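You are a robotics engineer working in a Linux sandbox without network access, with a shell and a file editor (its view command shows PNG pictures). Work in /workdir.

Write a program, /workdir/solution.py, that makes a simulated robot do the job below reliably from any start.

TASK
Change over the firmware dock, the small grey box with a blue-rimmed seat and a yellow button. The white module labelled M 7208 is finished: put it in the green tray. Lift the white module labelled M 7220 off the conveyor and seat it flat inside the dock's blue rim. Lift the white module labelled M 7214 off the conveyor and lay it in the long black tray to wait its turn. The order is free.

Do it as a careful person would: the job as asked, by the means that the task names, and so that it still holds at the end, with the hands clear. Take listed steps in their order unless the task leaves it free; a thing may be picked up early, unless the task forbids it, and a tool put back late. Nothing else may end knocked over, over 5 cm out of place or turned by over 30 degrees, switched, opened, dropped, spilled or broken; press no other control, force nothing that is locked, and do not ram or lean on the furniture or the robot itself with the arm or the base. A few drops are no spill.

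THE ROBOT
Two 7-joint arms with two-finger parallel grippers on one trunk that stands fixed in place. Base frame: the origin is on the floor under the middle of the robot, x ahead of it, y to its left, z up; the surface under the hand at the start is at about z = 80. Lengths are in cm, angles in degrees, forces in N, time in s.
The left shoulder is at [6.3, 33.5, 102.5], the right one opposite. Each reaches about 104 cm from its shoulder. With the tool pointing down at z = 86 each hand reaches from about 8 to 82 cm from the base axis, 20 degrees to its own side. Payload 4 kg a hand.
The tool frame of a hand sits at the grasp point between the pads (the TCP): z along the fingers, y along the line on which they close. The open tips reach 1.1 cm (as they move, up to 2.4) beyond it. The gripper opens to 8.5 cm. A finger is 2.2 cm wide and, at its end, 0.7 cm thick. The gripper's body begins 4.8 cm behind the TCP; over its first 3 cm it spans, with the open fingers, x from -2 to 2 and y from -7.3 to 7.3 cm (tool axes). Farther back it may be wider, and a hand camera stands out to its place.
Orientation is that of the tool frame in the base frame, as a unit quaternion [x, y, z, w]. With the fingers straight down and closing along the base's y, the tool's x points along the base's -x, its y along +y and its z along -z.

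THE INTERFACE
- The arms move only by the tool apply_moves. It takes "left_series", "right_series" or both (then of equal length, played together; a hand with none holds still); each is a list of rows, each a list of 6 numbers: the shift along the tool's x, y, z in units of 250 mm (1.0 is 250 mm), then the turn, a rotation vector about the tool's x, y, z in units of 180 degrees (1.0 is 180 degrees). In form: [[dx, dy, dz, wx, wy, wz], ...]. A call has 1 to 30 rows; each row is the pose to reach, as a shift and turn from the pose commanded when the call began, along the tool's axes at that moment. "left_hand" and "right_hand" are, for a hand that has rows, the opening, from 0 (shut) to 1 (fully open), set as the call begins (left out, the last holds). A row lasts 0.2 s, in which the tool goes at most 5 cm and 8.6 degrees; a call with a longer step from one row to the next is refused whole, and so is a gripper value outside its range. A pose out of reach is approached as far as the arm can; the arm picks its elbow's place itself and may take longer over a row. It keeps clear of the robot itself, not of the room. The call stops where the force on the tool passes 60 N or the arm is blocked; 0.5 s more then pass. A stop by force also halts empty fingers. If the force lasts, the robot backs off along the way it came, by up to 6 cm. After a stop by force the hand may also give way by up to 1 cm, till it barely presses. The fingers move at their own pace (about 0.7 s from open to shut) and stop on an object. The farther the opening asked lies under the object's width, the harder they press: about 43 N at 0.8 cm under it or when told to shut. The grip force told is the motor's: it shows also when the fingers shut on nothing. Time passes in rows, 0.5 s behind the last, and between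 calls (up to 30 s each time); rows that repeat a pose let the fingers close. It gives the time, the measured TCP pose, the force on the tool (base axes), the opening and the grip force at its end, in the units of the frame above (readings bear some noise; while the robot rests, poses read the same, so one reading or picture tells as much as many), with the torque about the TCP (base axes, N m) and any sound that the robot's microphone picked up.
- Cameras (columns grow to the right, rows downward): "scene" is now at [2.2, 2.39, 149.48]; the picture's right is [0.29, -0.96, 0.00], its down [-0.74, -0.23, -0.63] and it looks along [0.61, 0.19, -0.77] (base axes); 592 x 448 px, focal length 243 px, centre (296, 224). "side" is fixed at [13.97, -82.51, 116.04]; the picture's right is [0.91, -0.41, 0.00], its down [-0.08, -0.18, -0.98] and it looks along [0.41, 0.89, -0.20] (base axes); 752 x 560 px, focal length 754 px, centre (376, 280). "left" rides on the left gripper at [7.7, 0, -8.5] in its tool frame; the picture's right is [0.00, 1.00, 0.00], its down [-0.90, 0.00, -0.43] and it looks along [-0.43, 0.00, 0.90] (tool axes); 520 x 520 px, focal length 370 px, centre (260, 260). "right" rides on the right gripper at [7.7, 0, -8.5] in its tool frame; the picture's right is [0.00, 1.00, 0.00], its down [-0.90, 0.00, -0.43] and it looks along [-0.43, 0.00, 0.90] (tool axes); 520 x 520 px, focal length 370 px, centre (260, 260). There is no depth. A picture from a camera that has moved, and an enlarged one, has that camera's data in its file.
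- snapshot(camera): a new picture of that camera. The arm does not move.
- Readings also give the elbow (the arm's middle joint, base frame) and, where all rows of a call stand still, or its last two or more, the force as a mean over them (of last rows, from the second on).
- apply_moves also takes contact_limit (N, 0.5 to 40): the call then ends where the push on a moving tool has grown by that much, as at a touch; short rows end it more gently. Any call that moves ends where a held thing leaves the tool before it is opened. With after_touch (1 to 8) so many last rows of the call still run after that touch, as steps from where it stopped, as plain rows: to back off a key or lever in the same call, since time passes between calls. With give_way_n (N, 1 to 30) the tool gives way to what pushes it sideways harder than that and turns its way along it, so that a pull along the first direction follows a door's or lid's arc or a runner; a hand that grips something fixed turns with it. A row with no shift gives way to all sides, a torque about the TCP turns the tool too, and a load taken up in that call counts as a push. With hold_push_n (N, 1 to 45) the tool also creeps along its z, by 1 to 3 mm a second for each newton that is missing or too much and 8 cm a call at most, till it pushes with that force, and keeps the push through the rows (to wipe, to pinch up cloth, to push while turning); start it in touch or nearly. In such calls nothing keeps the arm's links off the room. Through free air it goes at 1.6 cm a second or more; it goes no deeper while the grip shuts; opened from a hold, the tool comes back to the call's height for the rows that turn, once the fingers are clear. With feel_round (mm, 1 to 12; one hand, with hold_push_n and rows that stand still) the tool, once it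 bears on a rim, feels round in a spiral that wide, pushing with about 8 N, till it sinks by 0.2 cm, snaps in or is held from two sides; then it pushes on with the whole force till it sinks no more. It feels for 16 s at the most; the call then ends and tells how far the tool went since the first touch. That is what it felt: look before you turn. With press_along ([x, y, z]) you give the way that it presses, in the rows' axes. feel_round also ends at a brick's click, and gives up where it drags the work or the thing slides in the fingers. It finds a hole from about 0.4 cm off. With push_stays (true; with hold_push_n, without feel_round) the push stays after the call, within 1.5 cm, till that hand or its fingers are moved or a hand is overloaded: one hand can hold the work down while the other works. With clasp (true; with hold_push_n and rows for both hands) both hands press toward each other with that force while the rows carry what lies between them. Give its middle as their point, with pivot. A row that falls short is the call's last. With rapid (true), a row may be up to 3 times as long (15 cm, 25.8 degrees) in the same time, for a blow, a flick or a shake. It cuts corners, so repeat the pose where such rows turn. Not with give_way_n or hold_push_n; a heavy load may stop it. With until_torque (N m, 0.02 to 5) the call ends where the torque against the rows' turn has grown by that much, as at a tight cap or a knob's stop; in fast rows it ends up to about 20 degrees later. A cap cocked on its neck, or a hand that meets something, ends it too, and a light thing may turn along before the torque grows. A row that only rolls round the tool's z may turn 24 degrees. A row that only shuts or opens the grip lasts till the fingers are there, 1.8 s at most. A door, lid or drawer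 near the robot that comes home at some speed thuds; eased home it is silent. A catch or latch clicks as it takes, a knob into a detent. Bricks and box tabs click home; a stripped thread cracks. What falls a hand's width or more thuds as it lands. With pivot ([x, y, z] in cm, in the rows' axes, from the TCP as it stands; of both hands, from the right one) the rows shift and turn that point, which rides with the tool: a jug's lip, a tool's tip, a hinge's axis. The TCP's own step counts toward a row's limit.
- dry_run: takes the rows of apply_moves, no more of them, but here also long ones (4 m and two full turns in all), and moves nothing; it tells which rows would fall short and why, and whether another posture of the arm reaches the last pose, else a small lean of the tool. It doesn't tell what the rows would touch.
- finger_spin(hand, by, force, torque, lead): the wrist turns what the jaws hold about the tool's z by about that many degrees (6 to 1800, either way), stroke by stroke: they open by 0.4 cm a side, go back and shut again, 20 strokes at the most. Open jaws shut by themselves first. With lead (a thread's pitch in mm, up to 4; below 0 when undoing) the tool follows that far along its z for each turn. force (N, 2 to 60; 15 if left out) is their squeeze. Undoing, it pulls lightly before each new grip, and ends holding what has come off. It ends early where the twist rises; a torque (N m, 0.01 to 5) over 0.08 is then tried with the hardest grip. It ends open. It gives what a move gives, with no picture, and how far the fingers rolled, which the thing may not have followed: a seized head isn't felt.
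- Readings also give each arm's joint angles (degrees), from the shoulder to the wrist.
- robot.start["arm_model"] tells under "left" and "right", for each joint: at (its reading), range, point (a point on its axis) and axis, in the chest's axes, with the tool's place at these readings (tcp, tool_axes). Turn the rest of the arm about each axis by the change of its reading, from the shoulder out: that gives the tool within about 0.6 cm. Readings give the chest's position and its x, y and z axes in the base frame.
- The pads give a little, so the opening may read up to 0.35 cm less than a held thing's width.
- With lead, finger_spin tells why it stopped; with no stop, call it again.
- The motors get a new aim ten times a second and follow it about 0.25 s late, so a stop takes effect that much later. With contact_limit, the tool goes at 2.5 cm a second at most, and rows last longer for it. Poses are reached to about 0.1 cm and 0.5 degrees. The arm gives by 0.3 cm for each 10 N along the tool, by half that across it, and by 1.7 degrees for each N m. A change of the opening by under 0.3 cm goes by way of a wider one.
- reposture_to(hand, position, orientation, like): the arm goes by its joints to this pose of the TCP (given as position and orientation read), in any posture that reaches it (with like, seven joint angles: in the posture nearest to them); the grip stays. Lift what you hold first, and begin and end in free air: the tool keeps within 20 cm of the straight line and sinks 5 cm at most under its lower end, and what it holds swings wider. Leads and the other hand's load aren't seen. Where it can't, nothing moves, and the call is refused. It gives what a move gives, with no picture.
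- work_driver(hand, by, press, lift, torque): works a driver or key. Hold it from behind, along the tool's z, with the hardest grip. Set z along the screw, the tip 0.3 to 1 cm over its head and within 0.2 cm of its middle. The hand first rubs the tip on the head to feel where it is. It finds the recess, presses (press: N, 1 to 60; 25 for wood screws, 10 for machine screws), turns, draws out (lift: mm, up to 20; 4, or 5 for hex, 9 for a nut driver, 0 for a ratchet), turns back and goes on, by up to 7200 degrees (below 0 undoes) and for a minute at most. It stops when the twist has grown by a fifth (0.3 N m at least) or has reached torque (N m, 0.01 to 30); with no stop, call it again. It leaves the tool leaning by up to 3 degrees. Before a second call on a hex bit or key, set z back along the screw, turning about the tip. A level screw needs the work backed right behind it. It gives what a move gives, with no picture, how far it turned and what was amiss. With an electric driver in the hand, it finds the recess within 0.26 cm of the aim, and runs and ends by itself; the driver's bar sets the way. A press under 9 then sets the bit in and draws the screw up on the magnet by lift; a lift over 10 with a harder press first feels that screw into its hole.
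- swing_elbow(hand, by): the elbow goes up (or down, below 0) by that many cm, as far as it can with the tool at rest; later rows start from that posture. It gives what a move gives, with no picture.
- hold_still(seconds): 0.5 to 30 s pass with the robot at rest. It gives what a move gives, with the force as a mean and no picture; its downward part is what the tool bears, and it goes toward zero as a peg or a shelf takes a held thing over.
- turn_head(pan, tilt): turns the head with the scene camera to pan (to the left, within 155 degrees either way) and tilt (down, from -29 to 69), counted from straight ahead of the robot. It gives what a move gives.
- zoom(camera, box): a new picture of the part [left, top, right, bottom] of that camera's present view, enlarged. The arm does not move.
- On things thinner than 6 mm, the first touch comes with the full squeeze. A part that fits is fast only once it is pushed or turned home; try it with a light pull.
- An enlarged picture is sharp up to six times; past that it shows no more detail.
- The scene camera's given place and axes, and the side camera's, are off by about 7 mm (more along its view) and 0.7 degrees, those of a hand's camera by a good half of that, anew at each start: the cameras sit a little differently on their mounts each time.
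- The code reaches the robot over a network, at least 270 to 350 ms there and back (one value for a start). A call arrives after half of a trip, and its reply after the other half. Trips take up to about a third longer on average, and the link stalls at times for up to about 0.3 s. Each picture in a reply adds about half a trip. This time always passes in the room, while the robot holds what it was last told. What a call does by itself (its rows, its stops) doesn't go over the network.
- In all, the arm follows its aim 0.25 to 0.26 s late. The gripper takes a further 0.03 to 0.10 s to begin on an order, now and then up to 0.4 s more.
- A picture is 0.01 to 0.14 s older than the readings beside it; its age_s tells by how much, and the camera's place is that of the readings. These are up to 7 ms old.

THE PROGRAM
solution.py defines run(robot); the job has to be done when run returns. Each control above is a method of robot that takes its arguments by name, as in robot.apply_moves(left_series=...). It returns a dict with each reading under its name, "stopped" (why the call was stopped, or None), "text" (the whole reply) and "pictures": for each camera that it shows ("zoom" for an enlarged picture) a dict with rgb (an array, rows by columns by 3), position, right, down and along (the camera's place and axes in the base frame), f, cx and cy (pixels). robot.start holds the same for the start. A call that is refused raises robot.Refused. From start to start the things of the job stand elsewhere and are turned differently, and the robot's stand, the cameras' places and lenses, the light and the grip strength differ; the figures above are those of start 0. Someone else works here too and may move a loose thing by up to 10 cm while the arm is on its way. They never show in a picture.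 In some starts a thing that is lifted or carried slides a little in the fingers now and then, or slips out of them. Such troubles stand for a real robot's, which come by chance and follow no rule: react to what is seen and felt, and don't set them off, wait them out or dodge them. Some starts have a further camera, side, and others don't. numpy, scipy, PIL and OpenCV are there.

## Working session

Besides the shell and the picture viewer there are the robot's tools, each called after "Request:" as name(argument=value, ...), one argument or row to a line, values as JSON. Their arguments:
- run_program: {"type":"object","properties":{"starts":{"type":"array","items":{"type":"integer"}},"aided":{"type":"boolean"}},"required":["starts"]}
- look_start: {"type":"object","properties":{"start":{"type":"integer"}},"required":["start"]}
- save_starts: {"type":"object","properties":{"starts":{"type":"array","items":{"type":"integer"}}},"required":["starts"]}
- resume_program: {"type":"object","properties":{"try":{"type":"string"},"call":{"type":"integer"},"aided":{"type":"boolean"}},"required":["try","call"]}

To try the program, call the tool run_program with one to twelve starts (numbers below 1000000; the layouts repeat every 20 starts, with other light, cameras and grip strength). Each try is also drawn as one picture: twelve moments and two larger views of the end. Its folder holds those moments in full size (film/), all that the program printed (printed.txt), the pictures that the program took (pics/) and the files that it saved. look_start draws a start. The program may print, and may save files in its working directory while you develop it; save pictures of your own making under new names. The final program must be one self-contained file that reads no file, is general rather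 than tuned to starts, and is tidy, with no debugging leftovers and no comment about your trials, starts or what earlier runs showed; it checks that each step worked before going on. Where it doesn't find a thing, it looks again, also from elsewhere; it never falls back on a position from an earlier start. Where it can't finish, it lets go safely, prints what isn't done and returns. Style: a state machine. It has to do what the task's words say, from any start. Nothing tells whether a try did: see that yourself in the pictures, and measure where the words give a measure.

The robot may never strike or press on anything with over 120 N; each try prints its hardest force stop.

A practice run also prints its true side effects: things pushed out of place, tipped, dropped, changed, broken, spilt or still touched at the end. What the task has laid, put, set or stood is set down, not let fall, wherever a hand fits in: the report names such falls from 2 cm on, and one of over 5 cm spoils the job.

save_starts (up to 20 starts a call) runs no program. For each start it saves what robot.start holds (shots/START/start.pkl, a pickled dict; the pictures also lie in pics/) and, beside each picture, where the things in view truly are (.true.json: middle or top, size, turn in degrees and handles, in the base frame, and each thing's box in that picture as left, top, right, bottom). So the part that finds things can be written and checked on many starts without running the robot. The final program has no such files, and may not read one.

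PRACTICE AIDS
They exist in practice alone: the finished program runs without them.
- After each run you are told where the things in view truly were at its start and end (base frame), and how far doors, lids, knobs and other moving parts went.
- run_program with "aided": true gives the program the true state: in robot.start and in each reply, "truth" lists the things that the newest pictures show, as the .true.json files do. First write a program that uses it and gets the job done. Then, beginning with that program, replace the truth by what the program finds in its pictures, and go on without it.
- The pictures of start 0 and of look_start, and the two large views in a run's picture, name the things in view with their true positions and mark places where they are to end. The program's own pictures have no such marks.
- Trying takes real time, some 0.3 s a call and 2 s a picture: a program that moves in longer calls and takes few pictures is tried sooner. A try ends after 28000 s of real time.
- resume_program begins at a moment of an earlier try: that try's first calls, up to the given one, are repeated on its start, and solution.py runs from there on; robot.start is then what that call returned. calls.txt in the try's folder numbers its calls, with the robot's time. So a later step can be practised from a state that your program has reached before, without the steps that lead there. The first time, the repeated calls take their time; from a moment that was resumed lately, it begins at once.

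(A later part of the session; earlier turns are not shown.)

```bash
cd /workdir; cat dev/t_plan.py dev/debug_tail.py dev/hv.py dev/summ.py; python dev/summ.py runs/006_*
```

```text
import sys,time; sys.path.insert(0,'dev')
import common as C
from vis import *
np.set_printoptions(precision=1,suppress=True,linewidth=200)
def station(s):
    st=Station(); belt=[]
    for o in C.truth(s):
        n=o['name']; c=o.get('top') or o['centre']
        if n=='firmware dock seat': st.holders['dock']=level(c[0],c[1],0,o['yaw'])
        if n=='green pass tray': st.holders['green tray']=level(c[0],c[1],0,o['yaw'])
        if n=='black parts tray': st.holders['black tray']=level(c[0],c[1],0,o['yaw'])
        if n=='radio module':
            if c[2]<86: st.modules['7208']=level(*c,o['yaw'])
            else: belt.append(level(*c,o['yaw']))
    return st,belt
def ang(T):
    a=Rotation.from_matrix(T[:3,:3]@FINGERS_DOWN).as_euler('ZXY',degrees=True); return np.array([a[0],a[1],-a[2]])
PARK={s:pose((22,m*62,112),attitude(m*61,0,0)) for s,m in(('left',1),('right',-1))}
if __name__=='__main__':
  print(joints_of('left',pose([34.74,14.41,120.56],attitude(180,0,0))),joints_of('right',pose([35.99,-10.94,117.74],attitude(180,0,0))),joints_of('left',PARK['left']),len(hand_points(8.5)),len(module_points(1.2)))
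  for s in map(int,sys.argv[1:]) if sys.argv[1:] else range(20):
    st,belt=station(s); st.modules['a'],st.modules['b']=belt
    for label,goal in (('7208','green tray'),('a','dock'),('b','dock'),('a','black tray'),('b','black tray')):
        t=time.time(); p=st.plan(label,goal,PARK,[]); t=time.time()-t
        m=st.modules[label]
        if p is None:
            q=st.plan(label,'bench',PARK,[])
            print(s,label,goal,m[:2,3],round(float(yaw_of(m))),'NONE',round(t,1),'bench:',q and (q.side,round(q.cost,1),ang(q.pick)))
        else:
            pl,c=st.placement(p.side,p.grip,goal,label)
            print(s,label,goal,m[:2,3],round(float(yaw_of(m))),p.side,'cost %.1f'%p.cost,'pick',ang(p.pick),'skew %.0f'%wrap(yaw_of(p.pick@p.grip)-yaw_of(m)),'d %.0f'%np.linalg.norm(wrist_of(p.side,p.pick)),joints_of(p.side,p.pick)[4:],'place %.1f'%c,pl[:3,3],'d %.0f'%np.linalg.norm(wrist_of(p.side,pl)),joints_of(p.side,pl)[4:],'%.1fs'%t)
        if label=='7208': del st.modules[label]


# ---- development trace
import time as _time, pickle as _pickle, builtins as _b
def print(*a):
    with open('trace.txt','a') as f: _b.print(*a,file=f)
    if not str(a[0]).startswith((' ','==')): _b.print(*a)
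def _ang(T):
    a=Rotation.from_matrix(T[:3,:3]@FINGERS_DOWN).as_euler('ZXY',degrees=True); return np.array([a[0],a[1],-a[2]])
def _p(T): return 'None' if T is None else '(%.2f %.2f %.2f yaw %.1f tilt %.1f)'%(*T[:3,3],yaw_of(T),tilt_of(T))
class _Spy:
    def __init__(s,r): s.r=r; s.n=0; s.t=0; s.pics=0
    def __getattr__(s,k):
        f=getattr(s.r,k)
        if k in('start','Refused'): return f
        def g(**a):
            q=f(**a); s.n+=1; s.t=q.get('time_s',s.t)
            ex=[l for l in q['text'].split('\n') if not l.startswith(('left_','right_','chest','head','time','truth')) and 'joints allow' not in l]
            side=a.get('hand') or ('left' if 'left_series' in a else 'right' if 'right_series' in a else None)
            m=f"   [{s.n}] {k} t={s.t}"
            if side and side+'_position' in q and k!='dry_run':
                T=pose(q[side+'_position'],Rotation.from_quat(q[side+'_orientation']).as_matrix())
                m+=f" {side} n={len(a.get(side+'_series',[]))} {T[:3,3]} {np.round(_ang(T),1)} w={q[side+'_grip_width']} F={q[side+'_contact_force']} j={np.round(q[side+'_joint angles']).astype(int)} e={q[side+'_elbow'][2]:.0f}"
            if k in('snapshot','zoom'): m+=' '+a['camera']; ex=[]
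            print(m,' | '.join(ex)[:200])
            return q
        return g
def _trace(cls,name,show):
    f=getattr(cls,name)
    def g(self,*a,**k):
        t=_time.process_time(); r=f(self,*a,**k); m=show(self,a,r)
        if m: print('  ',name,m,'%.1fs'%(_time.process_time()-t))
        return r
    g.__name__=name; setattr(cls,name,g)
def _state(name):
    f=getattr(Changeover,name)
    def g(self):
        print('==',name,self.label,self.goal); return f(self)
    g.__name__=name; setattr(Changeover,name,g)
for _n in 'prepare survey gauge_dock choose approach grasp carry set_down release verify search recover abandon final_check finish'.split(): _state(_n)
_trace(Changeover,'sight_holder',lambda s,a,r:f"{a[1]} {r and r[1:]} {_p(s.station.holders.get(a[1]))}")
_trace(Changeover,'sight_modules',lambda s,a,r:str({l:_p(s.station.modules[l]) for l in r}))
_trace(Changeover,'find_again',lambda s,a,r:f"{_p(r)} expected {_p(a[1])}")
_trace(Changeover,'make_plan',lambda s,a,r:s.plan and f"{s.plan.label}->{s.plan.goal} {s.plan.side} cost {s.plan.cost:.1f} at {s.plan.pick[:3,3]} {np.round(_ang(s.plan.pick))} w {s.plan.width} skew {wrap(yaw_of(s.plan.pick@s.plan.grip)-yaw_of(s.station.modules[s.plan.label])):.0f}" or 'none')
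_trace(Changeover,'plan_placement',lambda s,a,r:f"{s.goal} module {_p(s.place@s.arm.grip)} tool {np.round(_ang(s.place))}")
_cm=calibrate_mount
def calibrate_mount(*a):
    r=_cm(*a); print('      mount',np.round(r[0][:3,3],2),round(r[1],2)); _pickle.dump(r,open('mount_%d.pkl'%(len(_M)),'wb')); _M.append(r); return r
_M=[]
_ff=Face.fit
def _fit(self,view,face,spread):
    r=_ff(self,view,face,spread)
    if r[1]>0.6: print('      face fit',_p(r[0]),'match %.2f'%r[1],'flat' if spread[2]<1 else '')
    return r
Face.fit=_fit
_LOG=[]
def _keep(kind,**k):
    v=k.pop('view'); p=dict(v.picture); p['rgb']=cv2.imencode('.jpg',np.asarray(p['rgb'])[...,::-1],[cv2.IMWRITE_JPEG_QUALITY,97])[1]
    _LOG.append(dict(kind=kind,picture=p,camera=v.camera,**k)); _pickle.dump(_LOG,open('views.pkl','wb'))
_th=Changeover.sight_holder
def _track(self,view,name,around,half):
    _keep('holder',view=view,clear=np.packbits(view.clear>0),around=around,half=half,name=name,n=self.robot.n,tool=self.arm.tool,width=self.arm.width,grip=self.arm.grip,holders=dict(self.station.holders),modules=dict(self.station.modules))
    return _th(self,view,name,around,half)
Changeover.sight_holder=_track
def run(robot):
    np.set_printoptions(precision=2,suppress=True,linewidth=200)
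    Changeover(_Spy(robot)).run()
"""Helpers for the stored holder views."""
import sys,glob,re; sys.path.insert(0,'/workdir/dev')
from common import *
import vis as V
np.set_printoptions(precision=2,suppress=True,linewidth=200)
def true_holders(s):
    out={}
    for o in truth(s%20):
        for key,name in (('firmware dock seat','dock'),('green pass tray','green tray'),('black parts tray','black tray')):
            if o['name']==key: out[name]=V.level(o['top'][0],o['top'][1],0.0,o['yaw'])
    return out
def load(run):
    s=int(re.search(r'start(\d+)',run).group(1))
    L=pickle.load(open(run+'/views.pkl','rb'))
    for e in L:
        p=dict(e['picture']); p['rgb']=cv2.imdecode(p['rgb'],1)[...,::-1].copy()
        e['view']=V.View(p,e['camera']); e['start']=s; e['true']=true_holders(s)
    return L
def outline(im,view,frame,hx,hy,z,col,k=1):
    c=np.array([(-hx,-hy,z),(hx,-hy,z),(hx,hy,z),(-hx,hy,z)])
    for a,b in zip(c,np.roll(c,-1,0)):
        P=V.transform(frame,np.linspace(a,b,30)); ok=V.transform(np.linalg.inv(view.camera),P)[:,2]>1
        px=(view.project(P[ok])+0.5)*k-0.5
        for q in px: 
            if abs(q).max()<5000: cv2.circle(im,tuple(np.round(q*8).astype(int)),6,col,-1,cv2.LINE_AA,3)
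class FakeArm: pass
def masked(e):
    """The view with the masks that the program would set."""
    v=V.View(e['view'].picture,e['view'].camera)
    arm=V.Arm.__new__(V.Arm); arm.tool,arm.width,arm.grip=e['tool'],e['width'],e['grip']
    arm.camera=FakeArm(); arm.camera.look=lambda:v
    arm.look()
    c=V.Changeover.__new__(V.Changeover); c.arm=arm; c.station=V.Station(); c.station.holders=dict(e['holders']); c.station.modules=dict(e['modules'])
    return c,v
def fmt(T): return 'None' if T is None else '(%.2f %.2f %.1f)'%(T[0,3],T[1,3],V.yaw_of(T))
def err(T,G): 
    if T is None: return 'None'
    D=np.linalg.inv(G)@T
    return '[%5.2f %5.2f %5.1f]'%(D[0,3],D[1,3],(V.yaw_of(D)+45)%90-45)
def pics(run):
    out=[]
    for f in sorted(glob.glob(run+'/pics/*.json')):
        if f.endswith('true.json'): continue
        j=json.load(open(f)); out.append((f,j))
    return out
def boxes(im,view,frame,B,cols=None):
    import itertools
    for k,(x0,x1,y0,y1,h) in enumerate(B):
        col=[(255,0,0),(0,255,0),(255,255,0),(0,255,255),(255,0,255),(255,128,0)][k%6]
        f=frame@V.pose(((x0+x1)/2,(y0+y1)/2,0))
        outline(im,view,f,(x1-x0)/2,(y1-y0)/2,80+h,col)
def picview(run,name):
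    j=json.load(open(f'{run}/pics/{name}.json')); j['rgb']=cv2.imread(f'{run}/pics/{name}.png')[...,::-1].copy()
    v=V.View(j); side=name.split('_')[1]
    if side in('left','right'):
        try: v.camera=v.camera@pickle.load(open(f'{run}/mount_{int(side=="right")}.pkl','rb'))[0]
        except Exception: pass
    return v
def true_modules(s): return [V.level(*o['centre'],o['yaw']) for o in truth(s%20) if o['name']=='radio module']
def tool_of(run,name):
    j=json.load(open(f'{run}/pics/{name}.json'))
    return V.pose(j['position'],np.column_stack([j[k] for k in('right','down','along')]))@np.linalg.inv(V.nominal_mount())
import sys,re
for run in sys.argv[1:]:
    L=open(run+'/trace.txt').read().split('\n'); out=[]; state=''; plan=''
    for i,l in enumerate(L):
        if l.startswith('=='):
            state=l.split()[1]
            if state=='grasp': out.append('G['+plan+']')
            elif state not in('choose','prepare','survey','gauge_dock','finish','carry','release'): out.append({'approach':'a','set_down':'S','verify':'v','final_check':'F'}.get(state,state.upper()))
        elif 'make_plan' in l:
            m=re.search(r'(\d{4})->(\w)[a-z ]*? (l|r)(?:eft|ight) cost ([\d.]+) at \[.*?\] \[(.*?)\] w \S+ skew (\S+)',l)
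            if m: plan=f"{m[1][2:]}>{m[2]} {m[3]} c{m[4]} {','.join(x.rstrip('.') for x in m[5].split()[1:])} k{m[6]}"
            else: out.append('NOPLAN')
        elif l.startswith('Setback'): out.append('!'+l[9:32]+'!')
        elif 'would fall short' in l: out.append('d')
        elif 'reposture_to' in l and state not in('prepare','approach','final_check','finish','search'): out.append('R')
        elif state=='grasp' and 'apply_moves' in l and ' n=1 ' in l:
            w=float(re.search(r' w=([\d.]+)',l)[1])
            if w<7.5: out.append('w%.2f'%w)
        elif state=='grasp' and 'stopped in row' in l: out.append('touch')
    print(run[5:],' '.join(out))
006_start41 a G[08>g r c2.3 0,-0 k0] w6.19 S v a G[20>d r c5.5 0,45 k-5] touch a G[20>d r c6.2 0,45 k-10] w6.68 S d d d d !it found no way there; ! RECOVER S d d d d !it found no way there; ! RECOVER S d d d d !it found no way there; ! RECOVER S d d d d !it found no way there; ! RECOVER S d d d d !it found no way there; ! RECOVER S d d d d !it found no way there; ! RECOVER S d d d d !it found no way there; ! RECOVER S d d d d !it found no way there; ! RECOVER S d d d d !it found no way there; ! RECOVER S d d d d !it found no way there; ! RECOVER S d d d d !it found no way there; ! RECOVER S d d d d !it found no way there; ! RECOVER S d d d d !it found no way there; ! RECOVER S d d d d !it found no way there; ! RECOVER S d d d d !it found no way there; ! RECOVER !the right hand fell sho! RECOVER !the right hand fell sho! RECOVER !the right hand fell sho! RECOVER !the right hand fell sho! RECOVER !the right hand fell sho! RECOVER !the right hand fell sho! ABANDON a G[14>b l c3.0 0,45 k0] w6.17 d d d d !it found no way there; ! RECOVER d d d d R S v F
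006_start42 a G[08>g l c3.1 0,25 k0] w6.17 d d d d R S v a G[20>b l c3.6 0,58 k0] w6.19 S a G[20>d r c2.8 0,-0 k0] w6.20 S v a G[14>b r c4.0 0,45 k0] w6.20 S v F
006_start43 a SEARCH a G[08>g r c2.9 0,25 k0] w6.22 d d d d R S !the module is not to be! RECOVER S !the module is not to be! RECOVER S S v a G[20>d r c3.3 0,25 k0] w6.24 S v a G[14>b l c3.9 0,52 k0] w6.19 S v F
006_start44 a G[08>g r c2.4 0,15 k0] w6.21 S v a G[20>d r c4.1 -0,45 k0] w6.21 S v a G[14>b l c1.1 0,25 k0] w6.19 S v F
006_start45 a G[08>g r c4.1 0,35 k0] w6.20 S v a G[08>g r c2.8 0,45 k0] w6.17 S v a G[20>d l c5.1 0,45 k5] w6.40 S v a G[14>b r c2.6 0,35 k0] a a G[14>b r c1.4 0,25 k0] w6.18 S v F
006_start46 a G[08>g r c2.9 0,25 k0] w6.19 S v NOPLAN NOPLAN NOPLAN F
006_start47 a G[08>g r c3.0 0,15 k0] w6.23 S v a a G[20>d r c10.9 8,35 k-15] w6.83 !the fingers did not shu! RECOVER R a G[20>d r c10.6 8,35 k-15] w6.83 !the fingers did not shu! RECOVER R a a G[20>d l c8.0 -8,35 k0] touch a a G[20>d l c3.9 0,35 k0] w6.20 S v a G[14>b l c1.4 0,35 k0] w6.21 S v F
006_start48 a G[08>g l c4.4 0,35 k0] w6.21 d d d d R S v a G[20>d r c6.6 0,58 k-10] w6.46 S v a G[14>b l c3.4 0,35 k0] w6.20 S v F
006_start50 a G[08>g l c4.1 0,25 k0] w6.22 S v a G[20>b l c2.7 0,35 k5] w6.38 touch !the module has slipped ! RECOVER SEARCH a G[20>b l c3.4 -6,36 k5] w6.46 touch !the module has slipped ! RECOVER SEARCH a G[20>b l c2.2 -0,35 k0] w6.20 S a G[20>d r c2.8 0,-0 k0] w6.20 S v a G[14>b l c4.2 0,52 k0] w6.20 S v F
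006_start51 a G[08>g r c3.4 0,25 k0] w6.21 S v a G[20>d r c3.8 0,25 k0] w6.23 S v NOPLAN F
006_start52 a G[08>g r c2.8 0,15 k0] w6.17 S v a G[20>d r c4.0 -0,45 k0] a a G[20>d r c6.6 0,52 k-10] w6.65 S a G[20>d r c2.8 0,-0 k0] w6.22 S d d d d R v a G[14>b r c2.7 0,35 k0] w6.20 S S v F
006_start60 a G[08>g r c4.0 0,25 k0] w6.24 S v a G[20>d l c4.2 0,52 k0] w6.21 S v a G[14>b l c1.4 0,15 k0] w6.20 S v F
```

```bash
cd /workdir; ls runs/006_start41; head -c 6000 runs/006_start41/trace.txt; echo; cat runs/006_start41/printed.txt | head -20
```

```text
calls.txt
film
film.png
mount_0.pkl
mount_1.pkl
pics
printed.txt
solution.py
trace.txt
views.pkl
== prepare None None
      mount [0.42 0.49 0.31] 0.99
   [1] reposture_to t=10.7 left n=0 [ 22.02  62.   111.99] [60.7 -0.1 -0.2] w=8.5 F=[0.1, -0.2, 0.2] j=[-49   2  13  91  -1  87   2] e=144 
      mount [-0.04  0.13  0.28] 1.0
   [2] reposture_to t=21.5 right n=0 [ 21.96 -61.98 111.96] [-61.    0.1  -0.1] w=8.52 F=[0.3, -0.1, 0.8] j=[-52   2  10  91   0  87   1] e=145 
== survey None None
   [3] turn_head t=23.0 
   [4] snapshot t=23.0 scene 
   sight_holder dock (np.float64(12.5), np.float64(20.0), np.float64(3.5)) (54.18 -25.19 0.00 yaw -89.5 tilt 0.0) 1.2s
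   sight_holder green tray (np.float64(26.0), np.float64(25.0), np.float64(0.0)) (38.72 11.62 0.00 yaw 74.5 tilt 0.0) 3.2s
   sight_holder black tray (np.float64(7.5), np.float64(52.0), np.float64(0.0)) (32.38 -14.91 0.00 yaw 1.6 tilt 0.0) 2.0s
   [5] zoom t=23.0 scene 
      face fit (54.37 -25.10 85.62 yaw -90.6 tilt 1.1) match 0.97 
      face fit (54.44 -25.13 85.55 yaw -90.7 tilt 0.1) match 0.97 flat
   sight_modules {'7208': '(54.44 -25.13 84.00 yaw -90.7 tilt 0.0)'} 1.1s
   [6] zoom t=23.0 scene 
      face fit (70.37 3.25 93.40 yaw 97.7 tilt 0.7) match 0.93 
      face fit (91.37 21.19 92.70 yaw -157.3 tilt 0.7) match 0.94 
      face fit (71.04 -0.33 93.06 yaw -81.5 tilt 1.8) match 0.72 
      face fit (90.82 21.06 93.05 yaw -157.6 tilt 0.2) match 0.94 flat
      face fit (70.77 3.28 93.05 yaw 97.3 tilt 0.0) match 0.93 flat
   sight_modules {'7220': '(70.77 3.28 91.50 yaw 97.3 tilt 0.0)', '7214': '(90.82 21.06 91.50 yaw -157.6 tilt 0.0)'} 3.1s
== choose None None
== gauge_dock None None
   [7] dry_run t=23.0 every row is in reach
   [8] apply_moves t=38.9 right n=9 [ 36.   -42.35 103.1 ] [-28.5  -0.1   5.5] w=8.52 F=[-0.3, -0.7, -0.6] j=[-29  -1 -13 111   1  65 -12] e=145 
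   [9] apply_moves t=41.6 right n=8 [ 48.71 -25.62  95.25] [0.  0.2 9.9] w=8.52 F=[0.2, 0.1, -0.6] j=[ -9  18 -26 106  14  48 -23] e=142 
   [10] snapshot t=41.6 right 
   sight_holder dock (np.float64(14.0), np.float64(22.0), np.float64(0.0)) (54.93 -25.55 0.00 yaw -89.8 tilt 0.0) 0.4s
== choose None None
   make_plan 7208->green tray right cost 2.9 at [ 54.44 -25.13  85.8 ] [89.  0. -0.] w 7.7 skew 0 1.6s
== approach 7208 None
   [11] dry_run t=41.6 every row is in reach
   [12] apply_moves t=47.3 right n=8 [ 51.78 -25.2   95.43] [47.6  0.4  4.6] w=8.52 F=[1.1, 0.3, -0.4] j=[-18  28 -37  93  16  60  24] e=140 
   [13] apply_moves t=49.6 right n=7 [ 54.22 -25.09  95.92] [89.1 -0.3 -0.2] w=8.52 F=[0.0, 0.9, 0.1] j=[-18  36 -46  84  27  71  58] e=137 
   [14] snapshot t=49.6 right 
      face fit (55.01 -25.59 85.44 yaw -90.2 tilt 0.8) match 0.96 
      face fit (55.01 -25.55 85.55 yaw -90.1 tilt 0.0) match 0.96 flat
   sight_modules {'7208': '(55.01 -25.55 84.00 yaw -90.1 tilt 0.0)'} 1.3s
   make_plan 7208->green tray right cost 2.3 at [ 55.01 -25.55  85.8 ] [90.  0. -0.] w 7.7 skew 0 0.9s
== grasp 7208 None
   [15] apply_moves t=53.6 right n=1 [ 55.14 -25.65  95.81] [90.   0.2 -0.1] w=8.52 F=[-0.1, 0.7, -0.7] j=[-18  37 -46  82  27  72  60] e=136 
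   [16] apply_moves t=55.0 right n=1 [ 55.14 -25.64  95.84] [89.8  0.1 -0.1] w=7.74 F=[-0.2, 0.7, 0.3] j=[-18  37 -46  82  27  72  59] e=136 
   [17] apply_moves t=56.8 right n=4 [ 54.95 -25.55  89.27] [90.   0.1 -0.1] w=7.74 F=[-0.5, -0.3, 0.0] j=[-16  41 -43  88  30  63  56] e=134 
   [18] apply_moves t=59.2 right n=7 [ 55.07 -25.44  85.84] [90.   0.1 -0.1] w=7.74 F=[-1.0, 0.4, -0.3] j=[-16  44 -42  91  33  58  54] e=133 
   [19] snapshot t=59.2 right 
      face fit (55.00 -25.60 85.50 yaw -90.1 tilt 0.1) match 0.97 
   find_again (55.00 -25.60 83.95 yaw -90.1 tilt 0.1) expected (55.01 -25.55 84.00 yaw -90.1 tilt 0.0) 0.2s
   [20] apply_moves t=61.3 right n=1 [ 55.07 -25.45  85.79] [89.8 -0.  -0.2] w=6.19 F=[-0.5, 0.2, 0.9] j=[-16  44 -42  91  33  58  54] e=133 
   [21] apply_moves t=63.8 right n=8 [ 54.86 -25.41  95.92] [90.  0. -0.] w=6.19 F=[-0.2, -0.9, -0.9] j=[-18  37 -46  83  27  72  59] e=137 
== carry 7208 green tray
   [22] snapshot t=63.8 right 
      face fit (54.86 -25.57 95.59 yaw -90.1 tilt 0.2) match 0.96 
   find_again (54.86 -25.57 94.04 yaw -90.1 tilt 0.2) expected (54.86 -25.41 94.12 yaw -90.0 tilt 0.0) 0.2s
   plan_placement green tray module (38.72 11.62 81.90 yaw 164.5 tilt 0.0) tool [-15.  -0.  -0.] 0.0s
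   [23] dry_run t=63.8 every row is in reach
   [24] apply_moves t=68.0 right n=9 [46.14 -6.8  98.89] [37.6 -0.1 -0.1] w=6.19 F=[-0.5, -0.2, -1.3] j=[ 12  30 -35  83  18  73 -10] e=139 
   [25] apply_moves t=70.7 right n=9 [ 37.48  12.26 102.17] [-15.3   0.   -0. ] w=6.19 F=[1.0, 0.0, -1.1] j=[ 45  36 -20  62  12  84 -78] e=136 
   [26] snapshot t=70.7 right 
      face fit (37.34 12.31 102.01 yaw 164.4 tilt 0.5) match 0.94 
   find_again (37.35 12.32 100.46 yaw 164.4 tilt 0.5) expected (37.33 12.30 100.29 yaw 164.6 tilt 0.2) 0.2s
   sight_holder green tray (np.float64(12.5), np.float64(12.5), np.float64(0.0)) (39.00 11.09 0.00 yaw 75.0 tilt 0.0) 1.4s
   plan_placement green tray module (39.00 11.09 81.90 yaw 165.0 tilt 0.0) tool [-15.  -0.  -0.] 0.0s
== set_down 7208 green tray
   [27] dry_run t=70.7 every row is in reach
   [28] apply_moves t=75.2 right n=4 [39.04 11.09 93.39] [-15.3  -0.5  -0.3] w=6.19 F=[0.4, 0.0, -0.5] j=[ 42  40 -21  72  14  71 -78] e=135 
   [29] snapshot t=75.2 right 
      face fit (38.93 11.04 93.19 yaw 164.5 tilt 0.2) match 0.94 
   find_again (38.94 11.04 91.64 yaw 164.5 tilt 0.2) expected (38.90 11.14 91.68 yaw 164.4 tilt 0.1) 0.2s
   sight_holder green tray (np.float64(13.5), np.float64(12.5), np.float64(0.0)) (39.07 11.16 0.00 yaw 74.9 tilt 0.0) 0.9s
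   plan_placement green tray module (39.07 11.16 81.90 yaw 164.9 tilt 0.0) tool [-15.  -0.  -0.] 0.0s
   [30] apply_moves t=78.8 right n=5 [39.51 11.11 87.18] [-14.8  -0.1  -0.5] w=6.19 F=[-0.2, 0.2, -0.5] j=[ 42  44 -20  77  15  62 -78] e=133 
   [31] apply_moves t=81.0 right n=6 [39.02 11.13 84.29] [-14.8  -0.5  -0.3] w=6.19 F=[-0.7, 1.1, -0.6] j=[ 43  46 -19  79  16  58 -79] e=132 
   [32] apply_moves
M 7208 lies in the green tray.
Setback: it found no way there; nothing moved
Setback: it found no way there; nothing moved
Setback: it found no way there; nothing moved
Setback: it found no way there; nothing moved
Setback: it found no way there; nothing moved
Setback: it found no way there; nothing moved
Setback: it found no way there; nothing moved
Setback: it found no way there; nothing moved
Setback: it found no way there; nothing moved
Setback: it found no way there; nothing moved
Setback: it found no way there; nothing moved
Setback: it found no way there; nothing moved
Setback: it found no way there; nothing moved
Setback: it found no way there; nothing moved
Setback: it found no way there; nothing moved
Setback: the right hand fell short of its way
Setback: the right hand fell short of its way
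Setback: the right hand fell short of its way
Setback: the right hand fell short of its way
```

```bash
cd /workdir; grep -n -m1 "Setback" runs/006_start41/trace.txt; sed -n '125,175p' runs/006_start41/trace.txt | cut -c1-330
```

```text
138:Setback: it found no way there; nothing moved
   [54] apply_moves t=134.7 right n=1 [73.51 -3.55 93.57] [88.3  0.  45.1] w=6.68 F=[-1.2, -0.7, 0.3] j=[ -2  63 -27  42 -22  69  86] e=122 
   [55] apply_moves t=137.2 right n=8 [ 73.27  -7.94 101.87] [88.2 -0.1 45. ] w=6.68 F=[-0.1, 0.0, -0.8] j=[ -4  59 -27  35 -21  80  82] e=125 
== carry 7220 dock
   [56] snapshot t=137.2 right 
      face fit (73.13 -6.62 101.24 yaw 97.6 tilt 0.7) match 0.96 
   find_again (73.14 -6.60 99.69 yaw 97.6 tilt 0.7) expected (73.31 -6.65 99.83 yaw 88.2 tilt 0.1) 0.2s
   plan_placement dock module (54.93 -25.55 84.00 yaw -89.8 tilt 0.0) tool [-99.   0.  44.] 0.0s
== set_down 7220 dock
   [57] dry_run t=137.2 right hand would fall short: row 27, 28, 29, 30 (row 27: joint 6 at its end (1 is at the shoulder); short by 0.2 cm and 124.0 degrees; another posture of the arm reaches the last pose)
   [58] dry_run t=137.2 right hand would fall short: row 26, 27, 28, 29, 30 (row 26: joint 6 at its end (1 is at the shoulder); short by 0.2 cm and 129.0 degrees; another posture of the arm reaches the last pose)
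   [59] dry_run t=137.2 right hand would fall short: row 25, 26, 27, 28, 29, 30 (row 25: joint 6 at its end (1 is at the shoulder); short by 0.3 cm and 131.0 degrees; another posture of the arm reaches the last pose)
   [60] dry_run t=137.2 right hand would fall short: row 28, 29, 30 (row 28: joint 6 at its end (1 is at the shoulder); short by 2.0 cm and 118.0 degrees; another posture of the arm reaches the last pose)
   [61] apply_moves t=141.4 right n=3 [ 73.22  -7.8  107.89] [88.3  0.  45.1] w=6.68 F=[-0.4, 0.0, -0.6] j=[ -2  59 -27  23 -21  90  76] e=124 
Setback: it found no way there; nothing moved
== recover 7220 dock
   [62] hold_still t=143.2 
   [63] apply_moves t=144.8 right n=3 [ 71.75  -7.9  110.94] [88.2 -0.1 45. ] w=6.68 F=[0.1, -0.1, -2.5] j=[ -2  56 -27  24 -21  91  74] e=126 
== carry 7220 dock
   [64] snapshot t=144.8 right 
      face fit (71.63 -6.61 110.37 yaw 97.6 tilt 0.9) match 0.96 
   find_again (71.64 -6.59 108.82 yaw 97.6 tilt 0.9) expected (71.62 -6.56 108.76 yaw 97.6 tilt 0.7) 0.3s
   plan_placement dock module (54.93 -25.55 84.00 yaw -89.8 tilt 0.0) tool [-99.   0.  44.] 0.0s
== set_down 7220 dock
   [65] dry_run t=144.8 right hand would fall short: row 28, 29, 30 (row 28: joint 5, 6 at its end (1 is at the shoulder); short by 0.2 cm and 117.0 degrees; another posture of the arm reaches the last pose)
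   [66] dry_run t=144.8 right hand would fall short: row 28, 29, 30 (row 28: joint 6 at its end (1 is at the shoulder); short by 0.5 cm and 113.0 degrees; another posture of the arm reaches the last pose)
   [67] dry_run t=144.8 right hand would fall short: row 27, 28, 29, 30 (row 27: joint 6 at its end (1 is at the shoulder); short by 0.3 cm and 125.0 degrees; another posture of the arm reaches the last pose)
   [68] dry_run t=144.8 right hand would fall short: row 26, 27, 28, 29, 30 (row 26: joint 6 at its end (1 is at the shoulder); short by 0.2 cm and 130.0 degrees; another posture of the arm reaches the last pose)
Setback: it found no way there; nothing moved
== recover 7220 dock
   [69] hold_still t=149.3 
   [70] apply_moves t=150.8 right n=3 [ 70.35  -8.07 113.88] [88.1 -0.  45. ] w=6.68 F=[-0.6, -0.3, -0.7] j=[ -2  54 -27  24 -22  93  72] e=128 
== carry 7220 dock
   [71] snapshot t=150.8 right 
      face fit (70.18 -6.73 113.31 yaw 97.5 tilt 0.7) match 0.96 
   find_again (70.18 -6.71 111.76 yaw 97.5 tilt 0.7) expected (70.24 -6.76 111.76 yaw 97.5 tilt 0.9) 0.2s
   plan_placement dock module (54.93 -25.55 84.00 yaw -89.8 tilt 0.0) tool [-99.   0.  44.] 0.0s
== set_down 7220 dock
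   [72] dry_run t=150.8 right hand would fall short: row 28, 29, 30 (row 28: joint 5, 6 at its end (1 is at the shoulder); short by 0.2 cm and 117.0 degrees; another posture of the arm reaches the last pose)
   [73] dry_run t=150.8 right hand would fall short: row 28, 29, 30 (row 28: joint 5, 6 at its end (1 is at the shoulder); short by 0.4 cm and 113.0 degrees; another posture of the arm reaches the last pose)
   [74] dry_run t=150.8 right hand would fall short: row 27, 28, 29, 30 (row 27: joint 6 at its end (1 is at the shoulder); short by 0.3 cm and 125.0 degrees; another posture of the arm reaches the last pose)
   [75] dry_run t=150.8 right hand would fall short: row 26, 27, 28, 29, 30 (row 26: joint 6 at its end (1 is at the shoulder); short by 0.2 cm and 130.0 degrees; another posture of the arm reaches the last pose)
Setback: it found no way there; nothing moved
== recover 7220 dock
   [76] hold_still t=155.1 
   [77] apply_moves t=156.6 right n=3 [ 68.68  -8.1  117.04] [88.1 -0.  45. ] w=6.68 F=[-0.3, -0.8, -1.4] j=[ -3  51 -28  24 -22  95  70] e=129 
== carry 7220 dock
   [78] snapshot t=156.6 right 
      face fit (68.49 -6.73 116.44 yaw 97.5 tilt 0.5) match 0.97 
   find_again (68.50 -6.72 114.89 yaw 97.5 tilt 0.5) expected (68.51 -6.74 114.92 yaw 97.5 tilt 0.7) 0.2s
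   plan_placement dock module (54.93 -25.55 84.00 yaw -89.8 tilt 0.0) tool [-99.   0.  45.] 0.0s
== set_down 7220 dock
```

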